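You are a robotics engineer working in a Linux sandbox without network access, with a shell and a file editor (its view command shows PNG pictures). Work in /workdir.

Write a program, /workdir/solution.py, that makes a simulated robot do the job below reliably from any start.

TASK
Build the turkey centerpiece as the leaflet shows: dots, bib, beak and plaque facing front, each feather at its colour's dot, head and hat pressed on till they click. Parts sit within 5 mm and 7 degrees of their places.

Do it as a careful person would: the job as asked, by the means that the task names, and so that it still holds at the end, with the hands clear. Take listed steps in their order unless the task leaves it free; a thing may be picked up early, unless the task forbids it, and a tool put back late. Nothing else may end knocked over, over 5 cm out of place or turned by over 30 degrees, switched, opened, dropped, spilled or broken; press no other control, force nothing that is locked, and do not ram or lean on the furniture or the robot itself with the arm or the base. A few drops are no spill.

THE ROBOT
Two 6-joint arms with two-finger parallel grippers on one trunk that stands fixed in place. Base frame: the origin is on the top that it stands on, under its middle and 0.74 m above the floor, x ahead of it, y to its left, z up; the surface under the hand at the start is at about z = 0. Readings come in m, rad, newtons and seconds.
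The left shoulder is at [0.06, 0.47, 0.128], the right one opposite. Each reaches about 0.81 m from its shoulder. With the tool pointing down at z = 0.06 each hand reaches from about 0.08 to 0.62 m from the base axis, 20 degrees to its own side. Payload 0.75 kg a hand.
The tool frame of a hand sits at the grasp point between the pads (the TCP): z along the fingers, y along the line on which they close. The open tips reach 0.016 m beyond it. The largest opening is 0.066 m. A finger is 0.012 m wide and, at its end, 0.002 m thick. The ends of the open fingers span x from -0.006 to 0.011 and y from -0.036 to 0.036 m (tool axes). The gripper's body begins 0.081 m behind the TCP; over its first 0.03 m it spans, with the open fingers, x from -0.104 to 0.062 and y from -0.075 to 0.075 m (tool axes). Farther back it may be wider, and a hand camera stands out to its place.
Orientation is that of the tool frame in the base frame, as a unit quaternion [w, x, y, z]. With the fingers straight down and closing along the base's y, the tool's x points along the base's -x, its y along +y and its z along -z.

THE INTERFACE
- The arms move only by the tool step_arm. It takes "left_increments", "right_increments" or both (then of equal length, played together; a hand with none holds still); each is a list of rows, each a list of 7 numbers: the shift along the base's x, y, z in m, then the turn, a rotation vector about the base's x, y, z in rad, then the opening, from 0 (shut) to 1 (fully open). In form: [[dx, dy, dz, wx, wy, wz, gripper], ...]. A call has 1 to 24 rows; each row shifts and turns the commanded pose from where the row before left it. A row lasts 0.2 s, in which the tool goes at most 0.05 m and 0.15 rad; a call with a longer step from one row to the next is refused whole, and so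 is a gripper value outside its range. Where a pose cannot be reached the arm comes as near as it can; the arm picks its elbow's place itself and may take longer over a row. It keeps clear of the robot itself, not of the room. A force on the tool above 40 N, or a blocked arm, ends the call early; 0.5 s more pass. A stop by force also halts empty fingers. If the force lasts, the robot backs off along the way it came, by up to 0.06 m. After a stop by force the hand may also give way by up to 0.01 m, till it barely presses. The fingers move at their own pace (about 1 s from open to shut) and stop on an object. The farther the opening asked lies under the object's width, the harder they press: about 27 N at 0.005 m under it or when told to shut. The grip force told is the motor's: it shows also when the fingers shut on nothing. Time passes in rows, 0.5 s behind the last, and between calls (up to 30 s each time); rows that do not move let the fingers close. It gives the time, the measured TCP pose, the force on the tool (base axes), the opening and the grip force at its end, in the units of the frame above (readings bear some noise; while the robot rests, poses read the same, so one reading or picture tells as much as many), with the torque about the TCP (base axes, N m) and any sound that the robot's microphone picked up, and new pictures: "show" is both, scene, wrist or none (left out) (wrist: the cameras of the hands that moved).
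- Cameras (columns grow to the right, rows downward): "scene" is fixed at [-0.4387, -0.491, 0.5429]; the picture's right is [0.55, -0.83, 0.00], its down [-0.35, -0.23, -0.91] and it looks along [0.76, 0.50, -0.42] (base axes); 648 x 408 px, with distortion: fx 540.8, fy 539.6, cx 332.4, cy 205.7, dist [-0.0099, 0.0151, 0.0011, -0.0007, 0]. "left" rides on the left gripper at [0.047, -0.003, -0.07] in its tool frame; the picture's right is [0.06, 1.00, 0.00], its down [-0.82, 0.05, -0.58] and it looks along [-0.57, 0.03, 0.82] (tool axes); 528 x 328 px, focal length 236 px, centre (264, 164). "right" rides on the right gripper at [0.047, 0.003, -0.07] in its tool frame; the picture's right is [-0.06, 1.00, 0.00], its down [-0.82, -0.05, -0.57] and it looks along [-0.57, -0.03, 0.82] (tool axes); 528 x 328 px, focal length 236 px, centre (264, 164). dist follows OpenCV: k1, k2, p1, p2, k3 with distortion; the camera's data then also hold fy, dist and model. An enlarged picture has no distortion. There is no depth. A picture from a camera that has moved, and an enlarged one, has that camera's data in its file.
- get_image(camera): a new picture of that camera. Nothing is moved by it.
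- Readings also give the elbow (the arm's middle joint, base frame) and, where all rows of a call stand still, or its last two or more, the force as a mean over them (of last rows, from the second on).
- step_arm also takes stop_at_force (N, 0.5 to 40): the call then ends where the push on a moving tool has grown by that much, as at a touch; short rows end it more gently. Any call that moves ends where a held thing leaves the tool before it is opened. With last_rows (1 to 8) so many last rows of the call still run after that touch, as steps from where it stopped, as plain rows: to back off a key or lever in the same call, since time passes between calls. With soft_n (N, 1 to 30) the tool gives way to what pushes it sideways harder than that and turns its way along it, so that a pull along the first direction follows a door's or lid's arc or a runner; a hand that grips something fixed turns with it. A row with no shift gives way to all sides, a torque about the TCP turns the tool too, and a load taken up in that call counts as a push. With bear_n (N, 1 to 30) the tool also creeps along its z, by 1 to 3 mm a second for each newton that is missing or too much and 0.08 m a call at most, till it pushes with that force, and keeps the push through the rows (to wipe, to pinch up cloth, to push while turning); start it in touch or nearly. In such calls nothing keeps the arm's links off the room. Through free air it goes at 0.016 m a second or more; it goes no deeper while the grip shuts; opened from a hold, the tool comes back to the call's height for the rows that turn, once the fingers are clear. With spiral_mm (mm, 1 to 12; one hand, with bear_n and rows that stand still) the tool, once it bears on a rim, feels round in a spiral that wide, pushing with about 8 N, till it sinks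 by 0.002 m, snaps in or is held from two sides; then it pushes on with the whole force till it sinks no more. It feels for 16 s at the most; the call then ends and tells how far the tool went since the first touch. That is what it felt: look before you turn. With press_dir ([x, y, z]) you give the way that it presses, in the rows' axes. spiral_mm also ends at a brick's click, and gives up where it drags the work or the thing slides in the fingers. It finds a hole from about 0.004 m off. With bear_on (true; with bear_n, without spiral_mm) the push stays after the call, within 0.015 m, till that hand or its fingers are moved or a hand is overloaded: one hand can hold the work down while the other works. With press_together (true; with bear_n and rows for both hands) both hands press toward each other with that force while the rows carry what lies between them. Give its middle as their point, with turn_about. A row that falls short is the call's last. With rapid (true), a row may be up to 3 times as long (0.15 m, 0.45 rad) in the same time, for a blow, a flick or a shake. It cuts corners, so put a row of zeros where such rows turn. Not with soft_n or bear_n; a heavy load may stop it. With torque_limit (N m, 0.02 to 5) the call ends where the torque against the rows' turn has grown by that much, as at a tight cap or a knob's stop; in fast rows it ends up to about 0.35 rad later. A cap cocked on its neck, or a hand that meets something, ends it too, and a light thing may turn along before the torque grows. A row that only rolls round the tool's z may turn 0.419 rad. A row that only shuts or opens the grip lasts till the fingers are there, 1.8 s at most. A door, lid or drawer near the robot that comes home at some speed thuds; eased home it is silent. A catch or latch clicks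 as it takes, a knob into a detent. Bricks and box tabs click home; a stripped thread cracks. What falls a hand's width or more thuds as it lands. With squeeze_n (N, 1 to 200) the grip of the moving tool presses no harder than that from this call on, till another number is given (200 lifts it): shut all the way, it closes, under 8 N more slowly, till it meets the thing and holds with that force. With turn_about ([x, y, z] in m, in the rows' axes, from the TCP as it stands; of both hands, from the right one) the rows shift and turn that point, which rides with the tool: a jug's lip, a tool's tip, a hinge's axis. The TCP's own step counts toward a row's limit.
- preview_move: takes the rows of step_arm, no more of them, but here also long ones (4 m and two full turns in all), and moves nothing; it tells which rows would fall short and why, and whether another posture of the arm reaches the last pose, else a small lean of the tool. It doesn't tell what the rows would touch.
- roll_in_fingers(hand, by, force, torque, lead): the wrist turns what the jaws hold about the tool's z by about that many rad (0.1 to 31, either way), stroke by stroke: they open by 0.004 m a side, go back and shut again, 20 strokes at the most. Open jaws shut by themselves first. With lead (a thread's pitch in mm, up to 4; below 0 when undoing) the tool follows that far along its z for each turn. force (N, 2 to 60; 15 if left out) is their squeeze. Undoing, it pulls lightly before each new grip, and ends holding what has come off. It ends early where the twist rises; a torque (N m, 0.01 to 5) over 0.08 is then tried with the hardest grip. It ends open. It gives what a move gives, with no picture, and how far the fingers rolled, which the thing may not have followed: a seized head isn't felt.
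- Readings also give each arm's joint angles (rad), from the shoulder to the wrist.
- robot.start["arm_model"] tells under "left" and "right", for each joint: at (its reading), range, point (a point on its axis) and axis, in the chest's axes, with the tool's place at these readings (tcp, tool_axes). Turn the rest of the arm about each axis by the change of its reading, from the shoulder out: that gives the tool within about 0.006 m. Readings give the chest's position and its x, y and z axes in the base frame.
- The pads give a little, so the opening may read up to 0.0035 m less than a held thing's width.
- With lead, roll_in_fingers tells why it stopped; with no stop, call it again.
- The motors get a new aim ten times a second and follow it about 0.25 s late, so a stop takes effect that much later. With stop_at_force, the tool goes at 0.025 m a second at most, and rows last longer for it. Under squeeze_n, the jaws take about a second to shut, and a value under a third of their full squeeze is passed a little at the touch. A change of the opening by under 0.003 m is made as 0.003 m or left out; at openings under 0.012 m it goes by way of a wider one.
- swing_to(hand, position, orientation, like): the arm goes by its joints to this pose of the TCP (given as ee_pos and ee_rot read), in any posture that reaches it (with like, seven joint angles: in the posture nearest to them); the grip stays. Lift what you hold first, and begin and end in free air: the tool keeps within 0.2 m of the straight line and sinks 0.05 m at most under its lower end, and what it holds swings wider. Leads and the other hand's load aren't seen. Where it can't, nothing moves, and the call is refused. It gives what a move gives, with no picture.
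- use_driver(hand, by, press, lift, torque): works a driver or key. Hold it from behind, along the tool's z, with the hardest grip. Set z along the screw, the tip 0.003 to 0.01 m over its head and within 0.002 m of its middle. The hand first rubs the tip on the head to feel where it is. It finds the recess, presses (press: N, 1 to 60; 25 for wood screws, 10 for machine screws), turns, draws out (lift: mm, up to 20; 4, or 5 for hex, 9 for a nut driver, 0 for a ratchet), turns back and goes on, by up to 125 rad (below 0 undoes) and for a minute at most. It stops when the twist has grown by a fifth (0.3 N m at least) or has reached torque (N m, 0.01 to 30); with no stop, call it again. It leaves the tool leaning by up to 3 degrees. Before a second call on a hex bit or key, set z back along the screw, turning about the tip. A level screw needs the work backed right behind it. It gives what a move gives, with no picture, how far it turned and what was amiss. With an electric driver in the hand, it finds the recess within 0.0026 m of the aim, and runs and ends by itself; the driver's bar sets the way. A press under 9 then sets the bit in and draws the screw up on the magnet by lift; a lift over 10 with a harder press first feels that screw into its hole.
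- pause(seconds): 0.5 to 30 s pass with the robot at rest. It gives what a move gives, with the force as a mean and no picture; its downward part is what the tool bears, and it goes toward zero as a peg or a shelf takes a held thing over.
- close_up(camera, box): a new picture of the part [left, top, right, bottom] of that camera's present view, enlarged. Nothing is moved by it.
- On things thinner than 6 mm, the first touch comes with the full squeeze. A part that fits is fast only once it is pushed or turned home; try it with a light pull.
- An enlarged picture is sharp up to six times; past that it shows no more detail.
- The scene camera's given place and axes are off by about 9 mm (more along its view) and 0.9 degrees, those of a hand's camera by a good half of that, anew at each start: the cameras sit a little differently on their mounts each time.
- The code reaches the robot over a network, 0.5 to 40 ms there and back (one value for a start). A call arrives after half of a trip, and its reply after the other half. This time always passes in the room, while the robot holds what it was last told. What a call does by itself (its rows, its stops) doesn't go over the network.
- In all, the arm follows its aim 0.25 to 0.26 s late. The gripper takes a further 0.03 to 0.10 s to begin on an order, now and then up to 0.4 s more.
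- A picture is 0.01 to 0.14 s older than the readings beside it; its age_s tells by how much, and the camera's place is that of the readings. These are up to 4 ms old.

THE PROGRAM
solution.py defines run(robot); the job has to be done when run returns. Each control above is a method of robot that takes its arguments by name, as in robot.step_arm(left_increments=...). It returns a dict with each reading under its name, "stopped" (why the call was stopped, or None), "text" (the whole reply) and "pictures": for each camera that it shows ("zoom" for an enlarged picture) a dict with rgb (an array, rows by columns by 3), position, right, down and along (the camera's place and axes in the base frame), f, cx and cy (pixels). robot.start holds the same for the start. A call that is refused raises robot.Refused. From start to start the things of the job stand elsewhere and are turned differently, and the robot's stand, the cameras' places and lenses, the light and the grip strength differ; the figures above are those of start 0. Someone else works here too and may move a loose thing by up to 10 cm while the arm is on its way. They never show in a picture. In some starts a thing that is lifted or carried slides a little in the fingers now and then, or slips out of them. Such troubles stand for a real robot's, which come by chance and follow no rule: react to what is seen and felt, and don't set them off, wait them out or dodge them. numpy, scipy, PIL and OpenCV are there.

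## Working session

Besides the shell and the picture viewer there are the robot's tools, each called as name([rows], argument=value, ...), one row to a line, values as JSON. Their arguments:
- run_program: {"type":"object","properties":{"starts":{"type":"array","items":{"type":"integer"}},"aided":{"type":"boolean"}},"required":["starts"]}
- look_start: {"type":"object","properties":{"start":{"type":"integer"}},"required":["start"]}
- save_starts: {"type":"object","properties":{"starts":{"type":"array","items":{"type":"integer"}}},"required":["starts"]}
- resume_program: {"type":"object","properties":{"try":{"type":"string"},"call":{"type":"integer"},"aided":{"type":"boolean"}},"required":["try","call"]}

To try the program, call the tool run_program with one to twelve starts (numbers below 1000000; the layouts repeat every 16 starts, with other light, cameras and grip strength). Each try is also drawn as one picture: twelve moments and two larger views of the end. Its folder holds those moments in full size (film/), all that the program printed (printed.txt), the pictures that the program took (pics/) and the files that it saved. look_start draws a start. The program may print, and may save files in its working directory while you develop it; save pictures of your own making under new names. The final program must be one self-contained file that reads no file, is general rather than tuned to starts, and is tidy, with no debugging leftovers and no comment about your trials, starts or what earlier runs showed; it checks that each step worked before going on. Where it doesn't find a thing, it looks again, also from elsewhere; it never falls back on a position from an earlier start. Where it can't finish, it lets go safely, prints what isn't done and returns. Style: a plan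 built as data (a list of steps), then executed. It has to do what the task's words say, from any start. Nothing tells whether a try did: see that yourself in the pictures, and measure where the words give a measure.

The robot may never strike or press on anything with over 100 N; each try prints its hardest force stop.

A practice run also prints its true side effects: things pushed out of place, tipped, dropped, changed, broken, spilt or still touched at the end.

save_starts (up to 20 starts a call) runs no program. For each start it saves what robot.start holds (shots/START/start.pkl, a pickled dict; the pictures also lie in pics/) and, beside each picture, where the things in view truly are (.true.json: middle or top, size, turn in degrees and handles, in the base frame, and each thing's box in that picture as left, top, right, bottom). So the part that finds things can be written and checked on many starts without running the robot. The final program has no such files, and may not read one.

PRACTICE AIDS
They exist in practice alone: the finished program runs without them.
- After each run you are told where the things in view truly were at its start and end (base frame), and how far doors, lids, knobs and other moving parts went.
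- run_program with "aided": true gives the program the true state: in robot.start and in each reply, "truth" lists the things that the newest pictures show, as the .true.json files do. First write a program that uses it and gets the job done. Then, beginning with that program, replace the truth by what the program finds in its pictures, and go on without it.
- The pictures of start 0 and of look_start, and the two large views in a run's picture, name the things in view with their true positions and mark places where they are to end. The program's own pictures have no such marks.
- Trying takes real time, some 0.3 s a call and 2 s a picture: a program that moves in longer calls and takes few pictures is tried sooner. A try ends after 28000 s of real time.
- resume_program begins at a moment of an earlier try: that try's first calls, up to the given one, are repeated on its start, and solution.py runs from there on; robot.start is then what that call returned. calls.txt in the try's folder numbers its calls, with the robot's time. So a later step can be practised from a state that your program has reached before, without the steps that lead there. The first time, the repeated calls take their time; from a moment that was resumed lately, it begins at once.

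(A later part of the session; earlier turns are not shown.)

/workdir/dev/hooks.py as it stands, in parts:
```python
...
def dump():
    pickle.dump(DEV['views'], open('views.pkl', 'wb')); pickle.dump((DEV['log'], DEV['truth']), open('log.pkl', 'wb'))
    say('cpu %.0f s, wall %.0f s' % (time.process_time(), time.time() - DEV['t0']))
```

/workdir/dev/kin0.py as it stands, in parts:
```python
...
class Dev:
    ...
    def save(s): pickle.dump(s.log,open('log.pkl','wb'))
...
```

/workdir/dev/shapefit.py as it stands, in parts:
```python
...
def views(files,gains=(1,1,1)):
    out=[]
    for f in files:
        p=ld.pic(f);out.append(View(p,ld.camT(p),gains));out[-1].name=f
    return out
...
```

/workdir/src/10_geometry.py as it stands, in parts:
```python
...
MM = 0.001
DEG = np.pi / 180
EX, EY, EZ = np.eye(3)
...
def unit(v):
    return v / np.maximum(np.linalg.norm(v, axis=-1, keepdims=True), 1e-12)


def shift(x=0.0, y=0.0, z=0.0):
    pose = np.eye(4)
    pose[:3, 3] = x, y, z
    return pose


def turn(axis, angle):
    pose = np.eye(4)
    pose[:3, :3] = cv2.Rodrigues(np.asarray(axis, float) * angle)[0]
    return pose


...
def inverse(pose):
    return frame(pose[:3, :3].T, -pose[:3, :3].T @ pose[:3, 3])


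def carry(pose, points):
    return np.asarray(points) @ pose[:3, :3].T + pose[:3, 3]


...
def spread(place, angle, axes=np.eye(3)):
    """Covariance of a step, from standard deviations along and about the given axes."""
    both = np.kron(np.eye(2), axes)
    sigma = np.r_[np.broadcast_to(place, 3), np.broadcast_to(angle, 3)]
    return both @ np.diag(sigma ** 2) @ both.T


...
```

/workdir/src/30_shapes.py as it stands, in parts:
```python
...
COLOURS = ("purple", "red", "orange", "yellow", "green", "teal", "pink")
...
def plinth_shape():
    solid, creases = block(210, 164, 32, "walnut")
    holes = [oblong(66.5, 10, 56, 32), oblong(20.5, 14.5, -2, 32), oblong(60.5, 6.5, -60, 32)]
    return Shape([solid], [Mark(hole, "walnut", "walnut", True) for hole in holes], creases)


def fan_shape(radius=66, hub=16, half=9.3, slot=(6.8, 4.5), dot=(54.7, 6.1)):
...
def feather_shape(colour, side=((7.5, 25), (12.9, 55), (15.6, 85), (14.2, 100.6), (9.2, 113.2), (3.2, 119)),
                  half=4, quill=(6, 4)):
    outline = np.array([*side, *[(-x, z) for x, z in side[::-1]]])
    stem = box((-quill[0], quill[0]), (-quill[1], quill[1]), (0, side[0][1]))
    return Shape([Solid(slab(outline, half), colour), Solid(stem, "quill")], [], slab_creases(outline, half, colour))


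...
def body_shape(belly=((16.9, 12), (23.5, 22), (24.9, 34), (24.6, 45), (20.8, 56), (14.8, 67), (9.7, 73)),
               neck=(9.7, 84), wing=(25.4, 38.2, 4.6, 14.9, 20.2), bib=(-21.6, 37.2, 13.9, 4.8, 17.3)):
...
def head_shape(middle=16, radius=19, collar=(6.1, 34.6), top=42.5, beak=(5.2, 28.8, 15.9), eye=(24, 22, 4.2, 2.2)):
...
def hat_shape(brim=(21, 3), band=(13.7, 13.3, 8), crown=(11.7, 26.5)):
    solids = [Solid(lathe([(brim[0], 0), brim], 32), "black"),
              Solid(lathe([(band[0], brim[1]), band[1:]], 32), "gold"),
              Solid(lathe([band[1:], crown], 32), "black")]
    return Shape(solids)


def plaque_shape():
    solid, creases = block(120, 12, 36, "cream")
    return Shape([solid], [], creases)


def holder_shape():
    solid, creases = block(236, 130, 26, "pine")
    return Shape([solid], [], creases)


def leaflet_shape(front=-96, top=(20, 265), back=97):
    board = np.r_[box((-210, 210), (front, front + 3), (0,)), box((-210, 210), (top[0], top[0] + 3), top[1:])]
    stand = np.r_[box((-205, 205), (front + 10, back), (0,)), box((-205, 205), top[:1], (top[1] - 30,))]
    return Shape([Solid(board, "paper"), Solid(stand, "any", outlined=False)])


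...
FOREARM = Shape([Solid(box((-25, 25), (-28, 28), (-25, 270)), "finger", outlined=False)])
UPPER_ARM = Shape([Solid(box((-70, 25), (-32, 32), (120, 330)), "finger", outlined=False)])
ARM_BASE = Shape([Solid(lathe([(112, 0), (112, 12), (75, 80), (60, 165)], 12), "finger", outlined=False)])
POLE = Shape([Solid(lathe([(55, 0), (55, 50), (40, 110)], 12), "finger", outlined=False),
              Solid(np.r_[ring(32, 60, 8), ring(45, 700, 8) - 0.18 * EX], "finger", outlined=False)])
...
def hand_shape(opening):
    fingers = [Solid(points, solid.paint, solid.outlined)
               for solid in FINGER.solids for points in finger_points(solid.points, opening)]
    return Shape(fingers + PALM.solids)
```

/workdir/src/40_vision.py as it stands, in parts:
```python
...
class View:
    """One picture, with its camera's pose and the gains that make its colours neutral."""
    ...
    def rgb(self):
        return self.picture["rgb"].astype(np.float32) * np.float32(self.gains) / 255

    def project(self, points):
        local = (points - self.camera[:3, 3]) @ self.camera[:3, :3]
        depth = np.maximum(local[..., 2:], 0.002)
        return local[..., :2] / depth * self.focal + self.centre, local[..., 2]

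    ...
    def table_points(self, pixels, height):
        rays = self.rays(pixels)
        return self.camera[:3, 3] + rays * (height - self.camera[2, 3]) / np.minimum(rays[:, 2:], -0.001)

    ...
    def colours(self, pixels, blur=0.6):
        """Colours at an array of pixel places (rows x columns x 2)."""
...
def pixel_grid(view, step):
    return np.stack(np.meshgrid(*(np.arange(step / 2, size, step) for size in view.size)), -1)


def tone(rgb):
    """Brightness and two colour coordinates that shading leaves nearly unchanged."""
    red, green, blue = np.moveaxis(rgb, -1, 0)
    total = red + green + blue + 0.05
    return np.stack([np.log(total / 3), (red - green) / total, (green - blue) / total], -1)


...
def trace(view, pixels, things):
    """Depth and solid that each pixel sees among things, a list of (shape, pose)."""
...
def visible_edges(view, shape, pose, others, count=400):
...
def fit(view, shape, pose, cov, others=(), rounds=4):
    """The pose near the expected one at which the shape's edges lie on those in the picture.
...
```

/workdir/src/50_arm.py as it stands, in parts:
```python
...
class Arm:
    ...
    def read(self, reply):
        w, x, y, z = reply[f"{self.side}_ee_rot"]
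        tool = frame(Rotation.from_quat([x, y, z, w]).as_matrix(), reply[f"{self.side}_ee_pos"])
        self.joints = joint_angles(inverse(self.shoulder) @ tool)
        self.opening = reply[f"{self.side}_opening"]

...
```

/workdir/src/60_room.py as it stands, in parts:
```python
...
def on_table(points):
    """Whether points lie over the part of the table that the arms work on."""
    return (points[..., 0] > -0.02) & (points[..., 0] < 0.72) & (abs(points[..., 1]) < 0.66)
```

```bash
cd /workdir; cat dev/hooks.py dev/e6.py dev/fake.py build.sh; cat dev/core.py dev/shapefit.py dev/b4.py; cat runs/010_start0/dev.txt; ls runs/010_start0/pics | head -80
```

```text
# ======== dev hooks
import pickle, time
np.set_printoptions(precision=2, suppress=True, linewidth=220)
DEV = dict(views=[], calls=0, truth={}, log=[], t0=time.time())
NAMES = {'turkey plinth':'plinth','tail fan':'fan','turkey body':'body','turkey head':'head','pilgrim hat':'hat','thanks plaque':'plaque','feather holder':'holder','turkey leaflet':'leaflet'}
LOG = open('dev.txt', 'w')
def say(*a):
    print('[%d]' % DEV['calls'], *a, file=LOG, flush=True)
def note_truth(r):
    for t in r.get('truth', []) or []:
        DEV['truth'][NAMES.get(t['name'], t['name'])] = t
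class Spy:
    def __init__(s, robot):
        s.r = robot; s.start = robot.start; s.Refused = robot.Refused; note_truth(robot.start)
    def __getattr__(s, n):
        f = getattr(s.r, n)
        def call(**a):
            r = f(**a); DEV['calls'] += 1; DEV['last'] = r; note_truth(r)
            DEV['log'].append((n, a, {k: v for k, v in r.items() if k not in ('pictures', 'text')}))
            return r
        return call
def true_pose(name):
    t = DEV['truth'][name]
    P = shift(*t['centre'][:2], t['foot_top_z'][0]) @ turn(EZ, t['yaw'] * DEG)
    return P @ shift(y=5 * MM) if name == 'head' else P
_look = Room.look
def look(self, arm, *a, **k):
    v = _look(self, arm, *a, **k)
    v.rec = dict(call=DEV['calls'], side=arm.side, camera=v.camera, gains=arm.gains, f=v.focal, cx=v.picture['cx'], cy=v.picture['cy'], joints=arm.joints,
                 things={n: t.pose for n, t in self.things.items() if t.known}, arms=[(b.opening, [p for _, p in b.parts()]) for b in self.arms], fits=[],
                 truth=DEV['last'].get('truth'), why=DEV.get('why'))
    DEV['views'].append(v.rec)
    return v
Room.look = look
_sight = Room.sight
def sight(self, view, thing, cov, pose=None):
    f = _sight(self, view, thing, cov, pose); p = thing.pose if pose is None else pose
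    view.rec['fits'].append((thing.name, p, cov, f.pose, f.cov, f.support, f.count)); e = offset(p, f.pose)
    say('   sight', thing.name, view.rec['side'], 'sup %.2f n %d' % (f.support, f.count), e[:3] / MM, e[3:] / DEG)
    return f
Room.sight = sight
def dump():
    pickle.dump(DEV['views'], open('views.pkl', 'wb')); pickle.dump((DEV['log'], DEV['truth']), open('log.pkl', 'wb'))
    say('cpu %.0f s, wall %.0f s' % (time.process_time(), time.time() - DEV['t0']))
def run(robot):
    try: run2(Spy(robot))
    finally: dump()
def run2(robot):
    room=Room(robot);T=room.things;S=[]
    for arm in room.arms:
        side=np.sign(arm.shoulder[1,3])
        room.rise(arm)
    for arm in room.arms:
        side=np.sign(arm.shoulder[1,3])
        P=room.viewpoints(arm,np.array([.3,.15*side,0]),(.42,),(75,))
        room.go(arm,min(room.clear_postures(arm,P,room.other(arm).parts()),key=lambda q:travel(q,arm.joints)))
        room.look(arm);say('gains',arm.gains)
        S+=sight_fingers(room,arm);room.park(arm)
    adjust(room,S);say('fingers',len(S),[a.flaws[12:]*1000 for a in room.arms])
    T['plinth'].put(true_pose('plinth'))
    for arm in room.arms:
        sight_plinth(room,arm,S);room.park(arm)
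    r=adjust(room,S);say('rms',r[39:].reshape(-1,6).std(0),'plinth',offset(true_pose('plinth'),T['plinth'].pose)*1000)
    for a in room.arms: say(a.side,a.flaws[:6]/DEG,a.flaws[6:9]/MM,a.flaws[9:12]/DEG,a.flaws[12:15]/MM,a.flaws[15:]/DEG)
    pickle.dump([(a.side,a.given_mount,*rest) for a,*rest in S],open('cal.pkl','wb'))
    DEV['why']='survey'
    for arm in room.arms:
        side=np.sign(arm.shoulder[1,3])
        for x,y in [(.35,.05),(.35,.25),(.35,.45)]:
            P=room.viewpoints(arm,np.array([x,y*side,0]),(.42,),(65,80))
            cost=lambda q: travel(q,arm.joints)*.2+abs((arm.tool_at(q)@arm.mount)[0,0])
            room.go(arm,min(room.clear_postures(arm,P,room.other(arm).parts()),key=cost));room.look(arm)
        room.park(arm)
    for n,t in T.items():
        if n in DEV['truth'] and n!='plinth': t.put(true_pose(n))
    room.floor=0.;DEV['why']='close'
    for n in ['holder','holder','leaflet','fan','plaque','body','head','hat']:
        t=T[n]
        if not t.known: continue
        arm=room.arms[0 if t.middle[1]>.05 else 1]
        P=list(room.clear_postures(arm,room.viewpoints(arm,t.middle,(.25+t.shape.radius,),(30,45,60)),room.other(arm).parts()))
        P.sort(key=lambda q:travel(q,arm.joints))
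        if not P: say('no view',n);continue
        room.go(arm,P[room.random.integers(len(P)//3+1)])
        pts=carry(t.pose,t.shape.points)
        v=room.look(arm,np.r_[pts,pts+[0,0,.1]] if n=='holder' else pts);room.sight(v,t,spread(2*MM,1*DEG))
# kinematic stand-in for the robot: catches crashes before a real try
import pickle,sys,os,json,glob,numpy as np
sys.path.insert(0,'/workdir/dev');import kin0
class Fake:
    class Refused(Exception): pass
    def __init__(s,n):
        s.start=pickle.load(open(f'/workdir/shots/{n}/start.pkl','rb'));s.state=dict(s.start)
        s.start['truth']=[t for f in glob.glob(f'/workdir/shots/{n}/pics/*.true.json') for t in json.load(open(f))['things']]
    def step_arm(s,**a):
        for h in('left','right'):
            rows=a.get(h+'_increments')
            if rows is None: continue
            assert 0<len(rows)<=24
            R=kin0.qR(s.state[h+'_ee_rot']);p=np.array(s.state[h+'_ee_pos'])
            for r in rows:
                assert np.linalg.norm(r[:3])<=.05 and np.linalg.norm(r[3:6])<=.15 and 0<=r[6]<=1
                p=p+r[:3];R=kin0.Rv(r[3:6])@R
            s.state[h+'_ee_rot']=kin0.Rq(R);s.state[h+'_ee_pos']=list(p);s.state[h+'_opening']=.066*rows[-1][6]
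        return dict(s.state)
    def get_image(s,camera): return dict(pictures=s.start['pictures'])
    def close_up(s,camera,box):
        assert 0<=box[0]<box[2]<=528 and 0<=box[1]<box[3]<=328,box
        return dict(pictures=dict(zoom=s.start['pictures'][camera]))
if __name__=='__main__':
    os.makedirs('/tmp/fake',exist_ok=True);os.chdir('/tmp/fake');G={}
    exec(compile(open('/workdir/solution.py').read(),'solution.py','exec'),G)
    def fit(view,shape,pose,cov,others=(),rounds=4): return G['Fit'](pose,cov*.01,1.,100)
    G['fit']=fit;G['Room'].white_balance=lambda s,v:np.ones(3)
    G['run'](Fake(int(sys.argv[1])))
#!/bin/bash
# build.sh [dev files...]: solution.py = src + optional dev files
cd /workdir; cat src/*.py "$@" > solution.py; python3 -c "import ast;ast.parse(open('solution.py').read())"
import sys
for f in ['10_geometry','20_solids','40_vision']: exec(compile(open(f'/workdir/src/{f}.py').read(),f,'exec'))
_c=dict(walnut=(125,82,55),beech=(175,128,75),white=(215,205,190),purple=(105,60,135),red=(170,45,45),orange=(205,120,55),yellow=(200,170,50),green=(80,135,65),teal=(45,130,130),pink=(200,125,150),
 quill=(120,85,50),brown=(125,78,50),foot=(170,100,40),peg=(185,140,85),wing=(85,58,42),cream=(205,192,165),face=(155,98,58),beak=(210,160,55),black=(55,55,53),gold=(150,118,55),pine=(170,135,80),finger=(44,42,39))
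_W=np.linalg.cholesky(np.linalg.inv(np.array([[.16,0,0],[0,.0016,.0008],[0,.0008,.0009]])))
PAINTS={k:(tone(np.array(v)/255),_W) for k,v in _c.items()}
def draw(view,things,others=(),im=None,col=(0,255,0),scale=1):
    if im is None: im=cv2.resize(np.clip(view.rgb*255,0,255).astype(np.uint8),None,fx=scale,fy=scale,interpolation=cv2.INTER_CUBIC)
    for i,(s,p) in enumerate(things):
        e=visible_edges(view,s,p,[t for j,t in enumerate(things) if j!=i]+list(others),250)
        if e is not None:
            for u in (e.pixels+.5)*scale-.5: cv2.circle(im,tuple(int(x) for x in np.round(u*16)),10,col,-1,cv2.LINE_AA,4)
    return im
def sheet(ims,out,cols=3,scale=.8,rot=True):
    from PIL import Image
    h=max(i.shape[0] for i in ims);w=max(i.shape[1] for i in ims);rows=(len(ims)+cols-1)//cols;M=np.zeros((h*rows,w*cols,3),np.uint8)
    for k,i in enumerate(ims): M[k//cols*h:k//cols*h+i.shape[0],k%cols*w:k%cols*w+i.shape[1]]=i[::-1,::-1] if rot else i
    Image.fromarray(M).resize((int(M.shape[1]*scale),int(M.shape[0]*scale)),Image.LANCZOS).save(out)
import ld,glob,pickle,time
from shapes0 import *
from scipy.spatial import cKDTree
np.set_printoptions(precision=2,suppress=True,linewidth=200)
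def allv(S): return np.vstack([S.points]+[m.points for m in S.marks]+[np.array(c[:2]) for c in S.creases])
def views(files,gains=(1,1,1)):
    out=[]
    for f in files:
        p=ld.pic(f);out.append(View(p,ld.camT(p),gains));out[-1].name=f
    return out
def shapefit(build,P,obs,fixed=(),iters=8,sig=(6*MM,1.5*DEG),reach_mm=(2.5,2,1.5,1,1,.7,.7,.7),verbose=True,minsup=.25):
    """obs: list of dict(view,pose,others)"""
    P=dict(P);keys=[k for k in P if k not in fixed];P0=dict(P)
    for it in range(iters):
        S=build(P);V=allv(S);tree=cKDTree(V);dV=[]
        for k in keys:
            Q=dict(P);Q[k]+=.1;dV.append((allv(build(Q))-V)/.1)
        dV=np.array(dV);H=np.eye(len(keys))/3**2;g=np.array([P0[k]-P[k] for k in keys])/3**2;sup=[]
        for o in obs:
            v=o['view'];L=lever(o['pose'][:3,3]-v.camera[:3,3]);cov=o.get('cov',L@spread(*sig)@L.T)
            SS=build(P,o['arg']) if 'arg' in o else S
            r=fit(v,SS,o['pose'],cov,o.get('others',()));o['fit']=r;sup.append(r.support)
            if r.support<minsup or not keys: continue
            e=visible_edges(v,SS,r.pose,o.get('others',()),900);J=edge_motion(v,e,r.pose)
            scale=v.focal/np.linalg.norm(e.points-v.camera[:3,3],axis=1).mean();R=max(4,reach_mm[min(it,len(reach_mm)-1)]*MM*scale*1.5)
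            ac=np.linspace(-R,R,61);ev=edge_evidence(v,e,ac)*np.exp(-.5*(ac/(R/2))**2);w=ev.max(1);t=(ev**4*ac).sum(1)/((ev**4).sum(1)+1e-12)
            seg=edge_segments(v,SS,r.pose);A=np.array([s[0] for s in seg]);B=np.array([s[1] for s in seg]);X=carry(inverse(r.pose),e.points)
            u=np.clip(((X[:,None]-A)*(B-A)).sum(2)/((B-A)**2).sum(1).clip(1e-14),0,1);d=np.linalg.norm(A+u[...,None]*(B-A)-X[:,None],axis=2);j=d.argmin(1);u=u[np.arange(len(j)),j]
            ia,ib=tree.query(A[j])[1],tree.query(B[j])[1]
            dX=(dV[:,ia]*(1-u)[:,None]+dV[:,ib]*u[:,None])@r.pose[:3,:3].T;K=(dX*J[:,:3]).sum(2).T
            w=w*min(1,200/len(w))/np.hypot(.6,.1*MM*scale)**2;pri=np.linalg.inv(cov)
            Hp=(J.T*w)@J+pri;Hk=(K.T*w)@J;gp=(J.T*w)@t-pri@offset(o['pose'],r.pose)
            H+=(K.T*w)@K-Hk@np.linalg.solve(Hp,Hk.T);g+=(K.T*w)@t-Hk@np.linalg.solve(Hp,gp)
        if keys:
            d=np.linalg.solve(H,g)
            for k,x in zip(keys,d): P[k]=round(P[k]+x,3)
    if verbose:
        print('support',np.array(sup));sd=np.sqrt(np.diag(np.linalg.inv(H))) if keys else []
        print(', '.join('%s=%.2f(%.2f)'%(k,P[k],s) for k,s in zip(keys,sd)))
    return P
def zooms(run,a,b): return sorted(glob.glob(run+'/pics/*zoom.png'))[a:b]
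def at(x,y,yaw,z=0): return shift(x,y,z)@turn(EZ,yaw*DEG)
def rows(v,SS,pose,others,tree,dV,R):
    e=visible_edges(v,SS,pose,others,900)
    if e is None: return None
    J=edge_motion(v,e,pose)
    scale=v.focal/np.linalg.norm(e.points-v.camera[:3,3],axis=1).mean();R=max(3.5,R*MM*scale*1.5)
    ac=np.linspace(-R,R,61);ev=edge_evidence(v,e,ac)*np.exp(-.5*(ac/(R/2))**2);w=ev.max(1);t=(ev**4*ac).sum(1)/((ev**4).sum(1)+1e-12)
    seg=edge_segments(v,SS,pose);A=np.array([s[0] for s in seg]);B=np.array([s[1] for s in seg]);X=carry(inverse(pose),e.points)
    u=np.clip(((X[:,None]-A)*(B-A)).sum(2)/((B-A)**2).sum(1).clip(1e-14),0,1);d=np.linalg.norm(A+u[...,None]*(B-A)-X[:,None],axis=2);j=d.argmin(1);u=u[np.arange(len(j)),j]
    ia,ib=tree.query(A[j])[1],tree.query(B[j])[1]
    dX=(dV[:,ia]*(1-u)[:,None]+dV[:,ib]*u[:,None])@pose[:3,:3].T;K=(dX*J[:,:3]).sum(2).T
    return J,K,t,w*min(1,200/len(w))/np.hypot(.6,.1*MM*scale)**2,np.sqrt((w*t*t).sum()/w.sum())
def groupfit(build,P,groups,fixed=(),reach=(1.5,1,1,.7,.7,.5,.5,.4,.4,.4)):
    """groups: dict(pose0,pose,cov,obs=[dict(view,arg,others)])"""
    P=dict(P);keys=[k for k in P if k not in fixed];P0=dict(P)
    for R in reach:
        H=np.eye(len(keys))/9;g=np.array([P0[k]-P[k] for k in keys])/9;back=[];rms=[]
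        for G in groups:
            pri=np.linalg.inv(G['cov']);Hp=pri.copy();gp=-pri@offset(G['pose0'],G['pose']);Hk=0
            for o in G['obs']:
                a=[o['arg']] if 'arg' in o else [];S=build(P,*a);V=allv(S)
                dV=np.array([(allv(build({**P,k:P[k]+.1},*a))-V)/.1 for k in keys])
                J,K,t,w,r=rows(o['view'],S,G['pose'],o.get('others',()),cKDTree(V),dV,R);rms.append(r)
                Hp+=(J.T*w)@J;gp+=(J.T*w)@t;Hk=Hk+(K.T*w)@J;H+=(K.T*w)@K;g+=(K.T*w)@t
            H-=Hk@np.linalg.solve(Hp,Hk.T);g-=Hk@np.linalg.solve(Hp,gp);back.append((Hp,gp,Hk))
        d=np.linalg.solve(H,g)
        for k,x in zip(keys,d): P[k]=round(P[k]+x,3)
        for G,(Hp,gp,Hk) in zip(groups,back): G['pose']=nudge(G['pose'],np.linalg.solve(Hp,gp-Hk.T@d))
    print('rms px',np.array(rms));print(', '.join('%s=%.2f(%.2f)'%(k,P[k],s) for k,s in zip(keys,np.sqrt(np.diag(np.linalg.inv(H))))))
    return P
from shapefit import *
import kin0
log=pickle.load(open('runs/008_start10/log.pkl','rb'));h='right';S=plinth(dict(fx=66.5,fw=10,fy=56,bx=20.5,bw=14.5,by=-2,px=60.5,pw=6.5,py=-60))
I=[i for i,l in enumerate(log) if l[0]=='close_up'];P=None;P0=at(.299,-.017,54)
for i,v in zip(I,views(zooms('runs/008_start10',0,99))):
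    e=log[i-1][2];M=frame(kin0.qR(e[h+'_ee_rot']),e[h+'_ee_pos'])
    if P is None:
        L=lever(P0[:3,3]-v.camera[:3,3]);P=fit(v,S,P0,L@spread(8*MM,2*DEG)@L.T).pose;X0=inverse(M)@v.camera;M0=M;C0=v.camera
    r=fit(v,S,P,spread(1*MM,.02*DEG));Ct=P@inverse(r.pose)@v.camera
    print(i,'ee',(M[:3,3]-M0[:3,3])*1000,'cam->ee',((v.camera@inverse(X0))[:3,3]-M0[:3,3])*1000,'seen',((Ct@inverse(X0))[:3,3]-M0[:3,3])*1000,round(r.support,2),log[i][2]['pictures']['zoom']['age_s'])
[4] gains [0.95 0.98 1.03]
[12] gains [0.81 0.85 0.89]
[19] fingers 4 [array([-2.05,  1.07,  3.59, -0.08, -3.14, -2.19]), array([-5.76, -3.7 ,  2.43, -1.65,  2.37, 18.41])]
[21]    sight plinth left sup 0.77 n 400 [-22.73   3.84  -3.25] [ 0.45  2.81 -1.68]
[24]    sight plinth left sup 0.93 n 380 [ 9.34 10.51 -2.63] [ 1.01 -0.42  0.84]
[27]    sight plinth left sup 0.95 n 400 [1.95 1.26 0.41] [-0.05 -0.29 -0.11]
[29]    sight plinth left sup 1.00 n 400 [-0.58 -0.01 -0.04] [ 0.03  0.15 -0.07]
[31]    sight plinth left sup 0.89 n 400 [-0.11 -0.27 -0.27] [0.   0.07 0.1 ]
[33]    sight plinth left sup 0.91 n 400 [ 0.37 -0.08 -0.02] [ 0.04 -0.01  0.06]
[36]    sight plinth left sup 0.74 n 400 [-0.66 -0.56  0.45] [ 0.02 -0.02 -0.03]
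[40]    sight plinth left sup 1.00 n 400 [ 0.28 -0.75  0.16] [-0.03  0.04  0.01]
[45]    sight plinth right sup 0.92 n 400 [ 14.56  12.63 -11.1 ] [ 1.27 -4.93  1.75]
[47]    sight plinth right sup 0.95 n 400 [0.3  0.96 2.16] [ 0.04 -0.41 -0.21]
[49]    sight plinth right sup 0.95 n 400 [ 0.07 -1.96 -0.46] [-0.42 -0.26 -0.12]
[52]    sight plinth right sup 0.88 n 404 [-2.48  0.42 -0.02] [ 0.1  -0.05 -0.04]
[55]    sight plinth right sup 1.00 n 400 [-1.36 -0.57 -0.09] [0.04 0.   0.14]
[57]    sight plinth right sup 0.95 n 400 [-0.08 -0.26 -0.35] [-0.01 -0.21 -0.04]
[59]    sight plinth right sup 0.87 n 400 [ 1.7  -0.63 -0.14] [-0.01 -0.35 -0.04]
[63]    sight plinth right sup 0.90 n 400 [0.11 0.48 0.55] [ 0.16 -0.15 -0.09]
[65] rms [0.68 0.71 0.6  0.49 0.35 0.45] plinth [  4.19  -2.43   0.     0.     0.   -19.21]
[65] left [-0.64 -0.17 -0.33  0.22 -2.61  1.97] [-1.6   1.93  3.5 ] [ 0.06  0.52 -0.2 ] [-1.88  1.24  3.56] [ 0.11 -0.36 -0.07]
[65] right [-0.9  -0.38  0.26  1.28  1.01  5.12] [ 1.6  -1.93  1.87] [ 0.02  0.24 -0.27] [-5.92 -3.65  2.26] [-0.04  0.4   1.12]
[85]    sight holder left sup 0.97 n 329 [ 7.9  -2.78  2.32] [ 0.27  0.1  -0.9 ]
[87]    sight holder left sup 0.98 n 295 [ 9.21 -3.19  1.84] [ 0.24  0.02 -1.04]
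[91]    sight leaflet left sup 0.40 n 367 [ 2.76  0.23 -0.86] [-1.08  0.89  1.11]
[93]    sight fan right sup 0.86 n 524 [ 0.11 -5.97 -0.07] [-0.01 -0.43 -1.13]
[96]    sight plaque right sup 0.91 n 400 [-3.37 -1.99 -0.1 ] [ 0.15  1.23 -1.42]
[98]    sight body right sup 0.83 n 289 [ 5.23 -3.13 -0.7 ] [ 0.26 -0.21 -0.39]
[100]    sight head right sup 0.88 n 305 [-0.12 -4.02  1.04] [ 0.   -0.19 -0.72]
[102]    sight hat right sup 0.77 n 311 [-1.79 -5.22 -0.1 ] [-0.21  0.5  -0.12]
[102] cpu 6 s, wall 151 s
000_left.json
000_left.png
000_right.json
000_right.png
000_scene.json
000_scene.png
005_left.json
005_left.png
007_zoom.json
007_zoom.png
009_zoom.json
009_zoom.png
014_right.json
014_right.png
016_zoom.json
016_zoom.png
019_zoom.json
019_zoom.png
026_zoom.json
026_zoom.png
030_zoom.json
030_zoom.png
034_zoom.json
034_zoom.png
037_zoom.json
037_zoom.png
040_zoom.json
040_zoom.png
042_zoom.json
042_zoom.png
046_zoom.json
046_zoom.png
052_zoom.json
052_zoom.png
059_zoom.json
059_zoom.png
062_zoom.json
062_zoom.png
064_zoom.json
064_zoom.png
068_zoom.json
068_zoom.png
072_zoom.json
072_zoom.png
074_zoom.json
074_zoom.png
077_zoom.json
077_zoom.png
082_zoom.json
082_zoom.png
089_left.json
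089_left.png
091_left.json
091_left.png
093_left.json
093_left.png
100_right.json
100_right.png
102_right.json
102_right.png
106_right.json
106_right.png
109_zoom.json
109_zoom.png
112_zoom.json
112_zoom.png
117_zoom.json
117_zoom.png
119_zoom.json
119_zoom.png
122_zoom.json
122_zoom.png
125_zoom.json
125_zoom.png
127_zoom.json
127_zoom.png
129_zoom.json
129_zoom.png
```

View /workdir/start0/pics/000_scene.png

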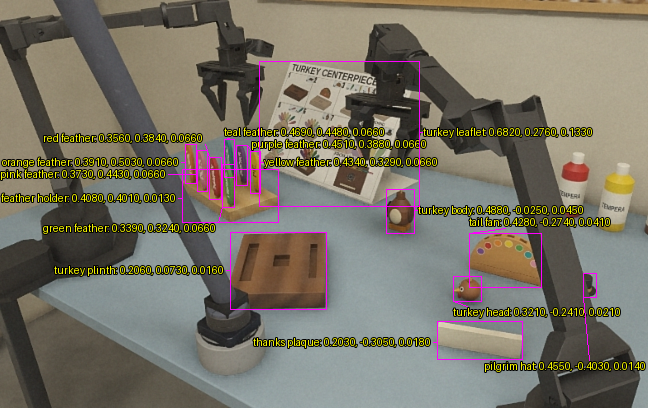

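```bash
cd /workdir; cat > dev/core.py <<'EOF'
# dev: loads the sources and offers drawing + data helpers
import sys,glob,pickle,json,os,time
for f in sorted(glob.glob('/workdir/src/*.py')): exec(compile(open(f).read(),f,'exec'))
from PIL import Image
np.set_printoptions(precision=2,suppress=True,linewidth=200)
NAMES = {'turkey plinth':'plinth','tail fan':'fan','turkey body':'body','turkey head':'head','pilgrim hat':'hat','thanks plaque':'plaque','feather holder':'holder','turkey leaflet':'leaflet'}
def draw(view,things,others=(),im=None,col=(0,255,0),scale=1):
    if im is None: im=cv2.resize(np.clip(view.rgb*255,0,255).astype(np.uint8),None,fx=scale,fy=scale,interpolation=cv2.INTER_CUBIC)
    for i,(s,p) in enumerate(things):
        e=visible_edges(view,s,p,[t for j,t in enumerate(things) if j!=i]+list(others),250)
        if e is not None:
            for u in (e.pixels+.5)*scale-.5: cv2.circle(im,tuple(int(x) for x in np.round(u*16)),10,col,-1,cv2.LINE_AA,4)
    return im
def plain(view): return np.clip(view.rgb*255,0,255).astype(np.uint8)
def sheet(ims,out,cols=3,scale=.8,rot=True,labels=None):
    h=max(i.shape[0] for i in ims);w=max(i.shape[1] for i in ims);rows=(len(ims)+cols-1)//cols;M=np.zeros((h*rows,w*cols,3),np.uint8)
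    for k,i in enumerate(ims):
        i=np.ascontiguousarray(i[::-1,::-1] if rot else i)
        if labels is not None: cv2.putText(i,str(labels[k]),(4,20),0,.7,(255,255,0),2)
        M[k//cols*h:k//cols*h+i.shape[0],k%cols*w:k%cols*w+i.shape[1]]=i
    Image.fromarray(M).resize((int(M.shape[1]*scale),int(M.shape[0]*scale)),Image.LANCZOS).save(out)
def load_views(run):
    recs=pickle.load(open(run+'/views.pkl','rb'))
    files=[f for f in sorted(glob.glob(run+'/pics/*.png'),key=lambda f:int(os.path.basename(f).split('_')[0])) if not os.path.basename(f).startswith('000_') and 'scene' not in f]
    assert len(files)>=len(recs),(len(files),len(recs))
    out=[]
    for r,f in zip(recs,files):
        v=View(dict(rgb=np.array(Image.open(f).convert('RGB')),f=r['f'],cx=r['cx'],cy=r['cy']),r['camera'],r['gains']);v.rec=r;v.file=f;out.append(v)
    return out
def arm_parts(r):
    return [p for o,P in r['arms'] for p in zip((hand_shape(round(o,4)),FOREARM,UPPER_ARM),P)]+[(POLE,np.eye(4)),(ARM_BASE,shift(.06,.47)),(ARM_BASE,shift(.06,-.47))]
def all_shapes():
    return {"plinth": plinth_shape(), "holder": holder_shape(), "leaflet": leaflet_shape(),"fan": fan_shape(), "plaque": plaque_shape(), "body": body_shape(), "head": head_shape(),"hat": hat_shape(), **{f"{c} feather": feather_shape(c) for c in COLOURS}}
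EOF
python3 - <<'EOF'
exec(open('dev/core.py').read())
V=load_views('runs/010_start0')
print([ (v.rec['why'],v.rgb.shape) for v in V][-16:])
sheet([plain(v) for v in V[-14:]],'pics/a.png',cols=3,scale=.9)
print(V[-1].rec['truth'])
EOF
```

```text
[(None, (328, 528, 3)), (None, (328, 528, 3)), ('survey', (328, 528, 3)), ('survey', (328, 528, 3)), ('survey', (328, 528, 3)), ('survey', (328, 528, 3)), ('survey', (328, 528, 3)), ('survey', (328, 528, 3)), ('close', (328, 528, 3)), ('close', (328, 528, 3)), ('close', (328, 528, 3)), ('close', (328, 528, 3)), ('close', (328, 528, 3)), ('close', (328, 528, 3)), ('close', (328, 528, 3)), ('close', (328, 528, 3))]
[{'name': 'turkey plinth', 'centre': [0.206, 0.073, 0.016], 'size': [0.21, 0.164, 0.032], 'yaw': 35.0, 'tilt': 0, 'foot_top_z': [0.0, 0.032]}, {'name': 'tail fan', 'centre': [0.428, -0.274, 0.041], 'size': [0.132, 0.019, 0.082], 'yaw': -85.0, 'tilt': 0, 'foot_top_z': [0.0, 0.082]}, {'name': 'purple feather', 'centre': [0.451, 0.388, 0.066], 'size': [0.032, 0.008, 0.119], 'yaw': -106.0, 'tilt': 0, 'foot_top_z': [0.006, 0.125]}, {'name': 'red feather', 'centre': [0.356, 0.384, 0.066], 'size': [0.032, 0.008, 0.119], 'yaw': -106.0, 'tilt': 0, 'foot_top_z': [0.006, 0.125]}, {'name': 'orange feather', 'centre': [0.391, 0.503, 0.066], 'size': [0.032, 0.008, 0.119], 'yaw': -106.0, 'tilt': 0, 'foot_top_z': [0.006, 0.125]}, {'name': 'yellow feather', 'centre': [0.434, 0.329, 0.066], 'size': [0.032, 0.008, 0.119], 'yaw': -106.0, 'tilt': 0, 'foot_top_z': [0.006, 0.125]}, {'name': 'green feather', 'centre': [0.339, 0.324, 0.066], 'size': [0.032, 0.008, 0.119], 'yaw': -106.0, 'tilt': 0, 'foot_top_z': [0.006, 0.125]}, {'name': 'teal feather', 'centre': [0.469, 0.448, 0.066], 'size': [0.032, 0.008, 0.119], 'yaw': -106.0, 'tilt': 0, 'foot_top_z':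 [0.006, 0.125]}, {'name': 'pink feather', 'centre': [0.373, 0.443, 0.066], 'size': [0.032, 0.008, 0.119], 'yaw': -106.0, 'tilt': 0, 'foot_top_z': [0.006, 0.125]}, {'name': 'turkey body', 'centre': [0.488, -0.025, 0.045], 'size': [0.056, 0.05, 0.091], 'yaw': -89.0, 'tilt': 0, 'foot_top_z': [0.0, 0.091]}, {'name': 'thanks plaque', 'centre': [0.203, -0.305, 0.018], 'size': [0.12, 0.012, 0.036], 'yaw': 108.0, 'tilt': 0, 'foot_top_z': [0.0, 0.036]}, {'name': 'turkey head', 'centre': [0.321, -0.241, 0.021], 'size': [0.038, 0.048, 0.043], 'yaw': -143.0, 'tilt': 0, 'foot_top_z': [0.0, 0.043]}, {'name': 'pilgrim hat', 'centre': [0.455, -0.403, 0.014], 'size': [0.042, 0.042, 0.027], 'yaw': 169.0, 'tilt': 0, 'foot_top_z': [0.0, 0.027]}, {'name': 'yellow tempera bottle', 'centre': [0.735, -0.4, 0.071], 'size': [0.054, 0.054, 0.142], 'yaw': 0.0, 'tilt': 0, 'foot_top_z': [0.0, 0.142]}, {'name': 'brown tempera bottle', 'centre': [0.755, -0.49, 0.071], 'size': [0.054, 0.054, 0.142], 'yaw': 0.0, 'tilt': 0, 'foot_top_z': [0.0, 0.142]}, {'name': 'feather holder', 'centre': [0.408, 0.401, 0.013], 'size': [0.236, 0.13, 0.026], 'yaw': -106.0, 'tilt': 0, 'foot_top_z': [0.0, 0.026]}]
```

View /workdir/pics/a.png

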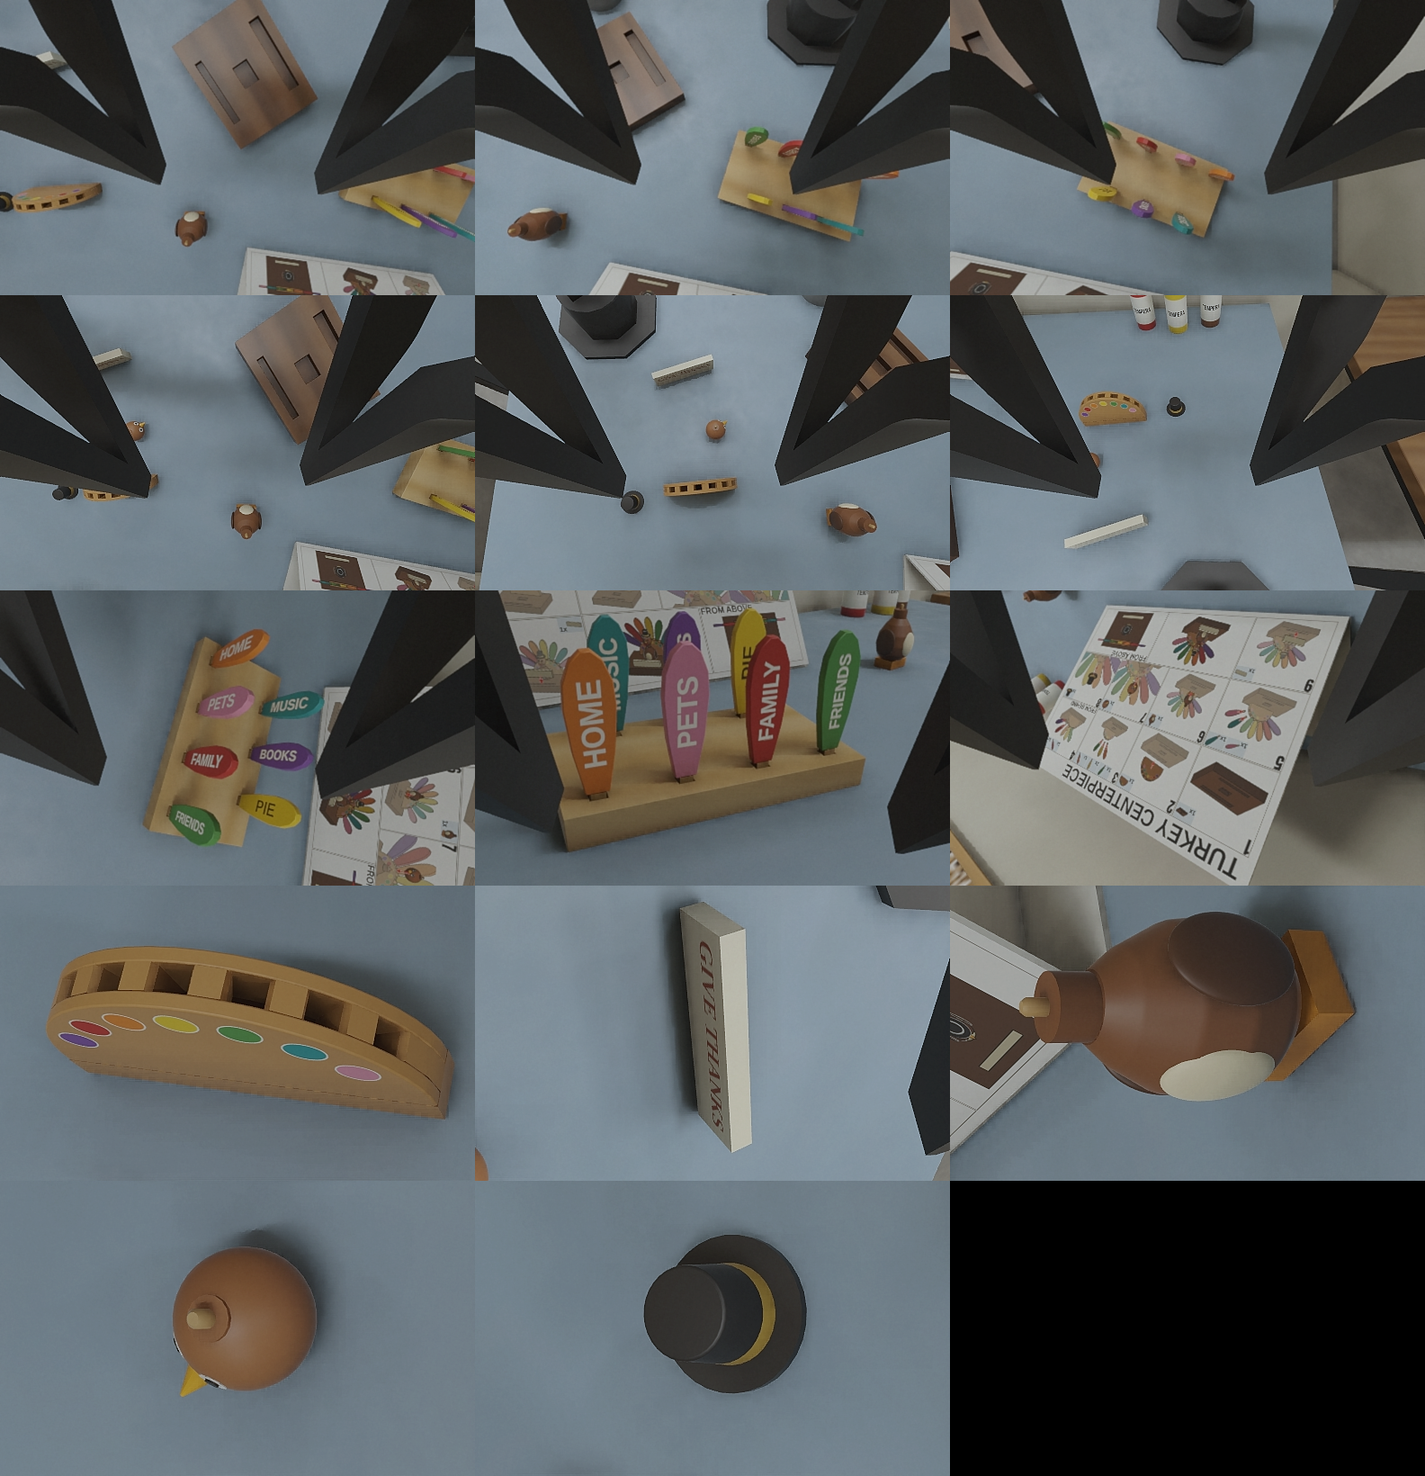

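```bash
cd /workdir; cat > dev/label.py <<'EOF'
# fits every thing in every run-010 view (from truth) and stores the poses
exec(open('dev/core.py').read())
S=all_shapes()
def tpose(t,n):
    P=shift(*t['centre'][:2],t['foot_top_z'][0])@turn(EZ,t['yaw']*DEG)
    return P@shift(y=5*MM) if n=='head' else P
out={}
for run in sorted(glob.glob('runs/010_start*')):
    V=load_views(run);last=pickle.load(open(run+'/log.pkl','rb'))[1]
    G=V[-1].rec['things']['plinth']@inverse(tpose(last['plinth'],'plinth'))
    for v in V:
        if v.rec['why'] not in('survey','close'): continue
        T={NAMES.get(t['name'],t['name']):t for t in v.rec['truth']}
        P={n:G@tpose(t,n) for n,t in T.items() if n in S and (t['tilt']<12)}
        res={}
        for n in P:
            if n=='leaflet': continue
            others=arm_parts(v.rec)+[(S[m],P[m]) for m in P if m!=n]
            cov=spread(1.5*MM,np.array([4,4,2])*DEG if 'feather' in n else np.array([.3,.3,1])*DEG)
            f=fit(v,S[n],P[n],cov,others);res[n]=(f.pose,f.support,f.count)
        out[v.file]=(P,res)
        if v.rec['why']=='close': print(os.path.basename(v.file),' '.join('%s %.2f'%(n[:6],r[1]) for n,r in res.items() if r[2]>60))
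pickle.dump(out,open('dev/labels.pkl','wb'))
EOF
time python3 dev/label.py | tail -18
```

```text
128_zoom.png plaque 0.91 head 0.83
130_zoom.png hat 0.71
111_zoom.png plinth 0.74 purple 0.10 red fe 0.09 orange 0.87 yellow 0.85 green  0.15 teal f 0.45 pink f 0.58 body 0.59 plaque 0.85 holder 0.88
113_zoom.png plinth 0.53 purple 0.06 red fe 0.14 orange 0.81 yellow 0.64 green  0.18 teal f 0.58 pink f 0.75 plaque 0.75 holder 0.89
115_zoom.png purple 0.08 teal f 0.43
118_zoom.png fan 0.93
121_zoom.png plaque 0.85
123_zoom.png body 0.67
126_zoom.png head 0.80
128_zoom.png hat 0.69
113_zoom.png plinth 0.79 purple 0.11 red fe 0.05 orange 0.87 yellow 0.70 green  0.09 teal f 0.70 pink f 0.60 body 0.66 holder 0.95
116_zoom.png plinth 0.66 purple 0.04 red fe 0.10 orange 0.92 yellow 0.57 green  0.39 teal f 0.37 pink f 0.51 holder 0.92
118_zoom.png 
120_zoom.png fan 0.93 head 0.92
123_zoom.png plaque 0.77
125_zoom.png plinth 0.76 fan 0.97 body 0.76
128_zoom.png fan 0.89 head 0.89
131_zoom.png hat 0.67
real	0m18.955s
user	0m36.230s
sys	0m0.179s
```

```bash
cd /workdir; cat > dev/paints.py <<'EOF'
exec(open('dev/core.py').read())
S=all_shapes();L=pickle.load(open('dev/labels.pkl','rb'));D={}
rng=np.random.default_rng(0)
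for run in sorted(glob.glob('runs/010_start*')):
    for v in load_views(run):
        if v.file not in L: continue
        P,res=L[v.file];poses={n:(res[n][0] if n in res and res[n][1]>.55 else P[n]) for n in P}
        things=arm_parts(v.rec)+[(S[n],poses[n]) for n in poses]
        g=pixel_grid(v,2);px=g.reshape(-1,2);d,seen=trace(v,px,things)
        lab=np.array([s.paint if s is not None else 'table' for s in seen],object)
        lab[(lab=='table')&~on_table(v.table_points(px,0))]='any'
        lab=lab.reshape(g.shape[:2])
        for n in poses:
            for m in S[n].marks:
                if m.inner!=m.outer and unit(v.camera[:3,3]-carry(poses[n],m.points.mean(0)))@(poses[n][:3,:3]@m.facing)>.1:
                    M=np.zeros(lab.shape,np.uint8);cv2.fillPoly(M,[np.rint((v.project(carry(poses[n],m.points))[0]-1)/2).astype(np.int32)],1)
                    lab[(M>0)&np.isin(lab,['beech','face','white'])]=m.inner if m.inner in('white','black') else 'dot '+m.inner
        col=v.colours(g,.8)
        for p in set(lab.ravel()):
            M=cv2.erode((lab==p).astype(np.uint8),np.ones((3,3),np.uint8))>0
            if M.sum()>3:
                c=col[M];D.setdefault(p,[]).append(c[rng.permutation(len(c))[:150]])
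D={k:np.vstack(v) for k,v in D.items()};pickle.dump(D,open('dev/paintdata.pkl','wb'))
for k,c in sorted(D.items()):
    t=tone(c);print('%-11s n%5d'%(k,len(c)),np.rint(np.median(c,0)*255),'L',np.percentile(t[:,0],[5,50,95]),'rg',np.percentile(t[:,1],[10,50,90])*100,'gb',np.percentile(t[:,2],[10,50,90])*100)
W=1500;im=np.full((750,W,3),255,np.uint8)
for k,c in D.items():
    if k in('any',): continue
    t=tone(c)[:1500]
    for tt,cc in zip(t,c):
        cv2.circle(im,(int(450+tt[1]*1500),int(600-tt[2]*1400)),1,tuple(int(x) for x in np.clip(cc*255*1.2,0,255)),-1)
for k,c in D.items():
    m=np.median(tone(c),0);cv2.putText(im,k,(int(450+m[1]*1500),int(600-m[2]*1400)),0,.5,(0,0,0),1)
Image.fromarray(im).save('pics/a.png')
EOF
time python3 dev/paints.py
```

```text
any         n 9758 [105. 109. 111.] L [-1.33 -0.83 -0.51] rg [-4.02 -0.23  1.63] gb [-2.48  1.14  4.31]
beak        n 1002 [150. 121.  45.] L [-1.28 -0.84 -0.6 ] rg [ 7.34  8.93 11.61] gb [17.74 22.34 25.47]
beech       n 6584 [120.  94.  59.] L [-1.74 -0.98 -0.72] rg [ 7.48  9.19 12.79] gb [ 9.45 12.21 14.28]
black       n 2469 [46. 45. 43.] L [-2.03 -1.65 -1.17] rg [-1.32  0.61  1.59] gb [-0.53  1.23  2.35]
brown       n 4539 [86. 59. 43.] L [-1.78 -1.34 -1.03] rg [ 9.62 12.89 14.12] gb [5.55 8.16 9.27]
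cream       n 5421 [126. 123. 109.] L [-1.15 -0.72 -0.32] rg [-0.17  0.55  1.49] gb [1.87 3.61 5.04]
dot green   n  449 [ 64. 108.  57.] L [-1.32 -1.14 -1.1 ] rg [-19.21 -18.79 -16.66] gb [18.99 21.64 22.29]
dot orange  n  413 [142.  95.  38.] L [-1.09 -0.95 -0.9 ] rg [16.37 18.94 19.65] gb [15.84 18.54 19.57]
dot pink    n  442 [142. 104. 118.] L [-0.85 -0.7  -0.67] rg [10.25 11.54 12.06] gb [-4.64 -4.26 -3.59]
dot purple  n  442 [78. 56. 95.] L [-1.27 -1.12 -0.98] rg [8.2  9.64 9.95] gb [-20.68 -20.02 -16.73]
dot red     n  346 [122.  45.  39.] L [-1.39 -1.23 -1.14] rg [31.52 37.23 39.3 ] gb [1.54 2.3  2.68]
dot teal    n  465 [ 40. 106. 107.] L [-1.19 -1.03 -1.  ] rg [-26.12 -25.53 -22.09] gb [-0.98 -0.71 -0.31]
dot yellow  n  443 [151. 138.  37.] L [-0.95 -0.8  -0.78] rg [3.75 4.1  4.37] gb [25.75 29.25 30.46]
face        n 2446 [107.  74.  51.] L [-1.6  -1.15 -0.84] rg [ 9.07 12.56 14.61] gb [ 6.01  9.25 10.53]
finger      n12288 [35. 35. 34.] L [-2.25 -1.88 -0.7 ] rg [-2.42  0.    1.56] gb [-1.31  1.08  3.14]
foot        n 1427 [76. 52. 29.] L [-1.96 -1.51 -1.05] rg [12.68 14.55 16.79] gb [11.2  13.96 16.49]
gold        n 1160 [91. 74. 35.] L [-1.57 -1.28 -1.01] rg [6.86 7.86 8.77] gb [16.55 18.07 19.08]
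green       n 3162 [57. 80. 48.] L [-1.81 -1.34 -0.76] rg [-16.01  -9.14  -1.08] gb [ 7.74 17.01 20.41]
orange      n 3368 [110.  69.  37.] L [-1.54 -1.19 -0.76] rg [ 6.72 18.26 22.91] gb [ 6.45 12.78 16.31]
paper       n 4715 [132. 132. 128.] L [-1.53 -0.64 -0.36] rg [-0.79 -0.22  8.51] gb [0.32 0.84 5.59]
peg         n 1806 [114.  94.  62.] L [-1.43 -0.99 -0.66] rg [ 5.19  7.42 10.58] gb [ 9.67 10.99 11.94]
pine        n 6349 [129. 111.  79.] L [-1.24 -0.83 -0.62] rg [3.52 5.39 7.31] gb [ 6.93  9.7  11.53]
pink        n 3525 [110.  74.  71.] L [-1.45 -1.05 -0.66] rg [ 7.44 13.87 18.08] gb [-3.92 -0.23  4.73]
purple      n 3509 [74. 56. 81.] L [-1.71 -1.23 -0.75] rg [ 2.65  8.09 10.77] gb [-16.47 -10.43  -0.41]
quill       n   54 [75. 56. 34.] L [-1.87 -1.46 -1.13] rg [ 8.75 10.67 11.43] gb [11.12 12.53 13.58]
red         n 3670 [96. 44. 37.] L [-1.79 -1.39 -0.84] rg [ 9.12 26.7  34.19] gb [1.35 4.24 7.33]
table       n16800 [108. 122. 131.] L [-1.09 -0.71 -0.53] rg [-4.11 -3.71 -3.06] gb [-2.68 -2.4  -1.76]
teal        n 3205 [50. 83. 78.] L [-1.6  -1.23 -0.74] rg [-21.11 -13.68  -1.67] gb [0.56 2.11 3.55]
walnut      n 8225 [91. 71. 54.] L [-1.97 -1.2  -0.75] rg [ 3.35  7.34 10.61] gb [2.17 5.6  8.51]
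white       n  241 [141. 142. 139.] L [-0.69 -0.57 -0.41] rg [-0.82 -0.3   0.5 ] gb [0.37 0.64 1.  ]
wing        n 1807 [53. 42. 36.] L [-2.   -1.68 -1.35] rg [ 3.68  7.64 10.31] gb [1.43 4.02 5.98]
yellow      n 3197 [119. 101.  32.] L [-1.49 -1.05 -0.76] rg [4.7  6.59 9.92] gb [19.34 25.77 29.  ]
real	0m8.176s
user	0m14.616s
sys	0m0.275s
```

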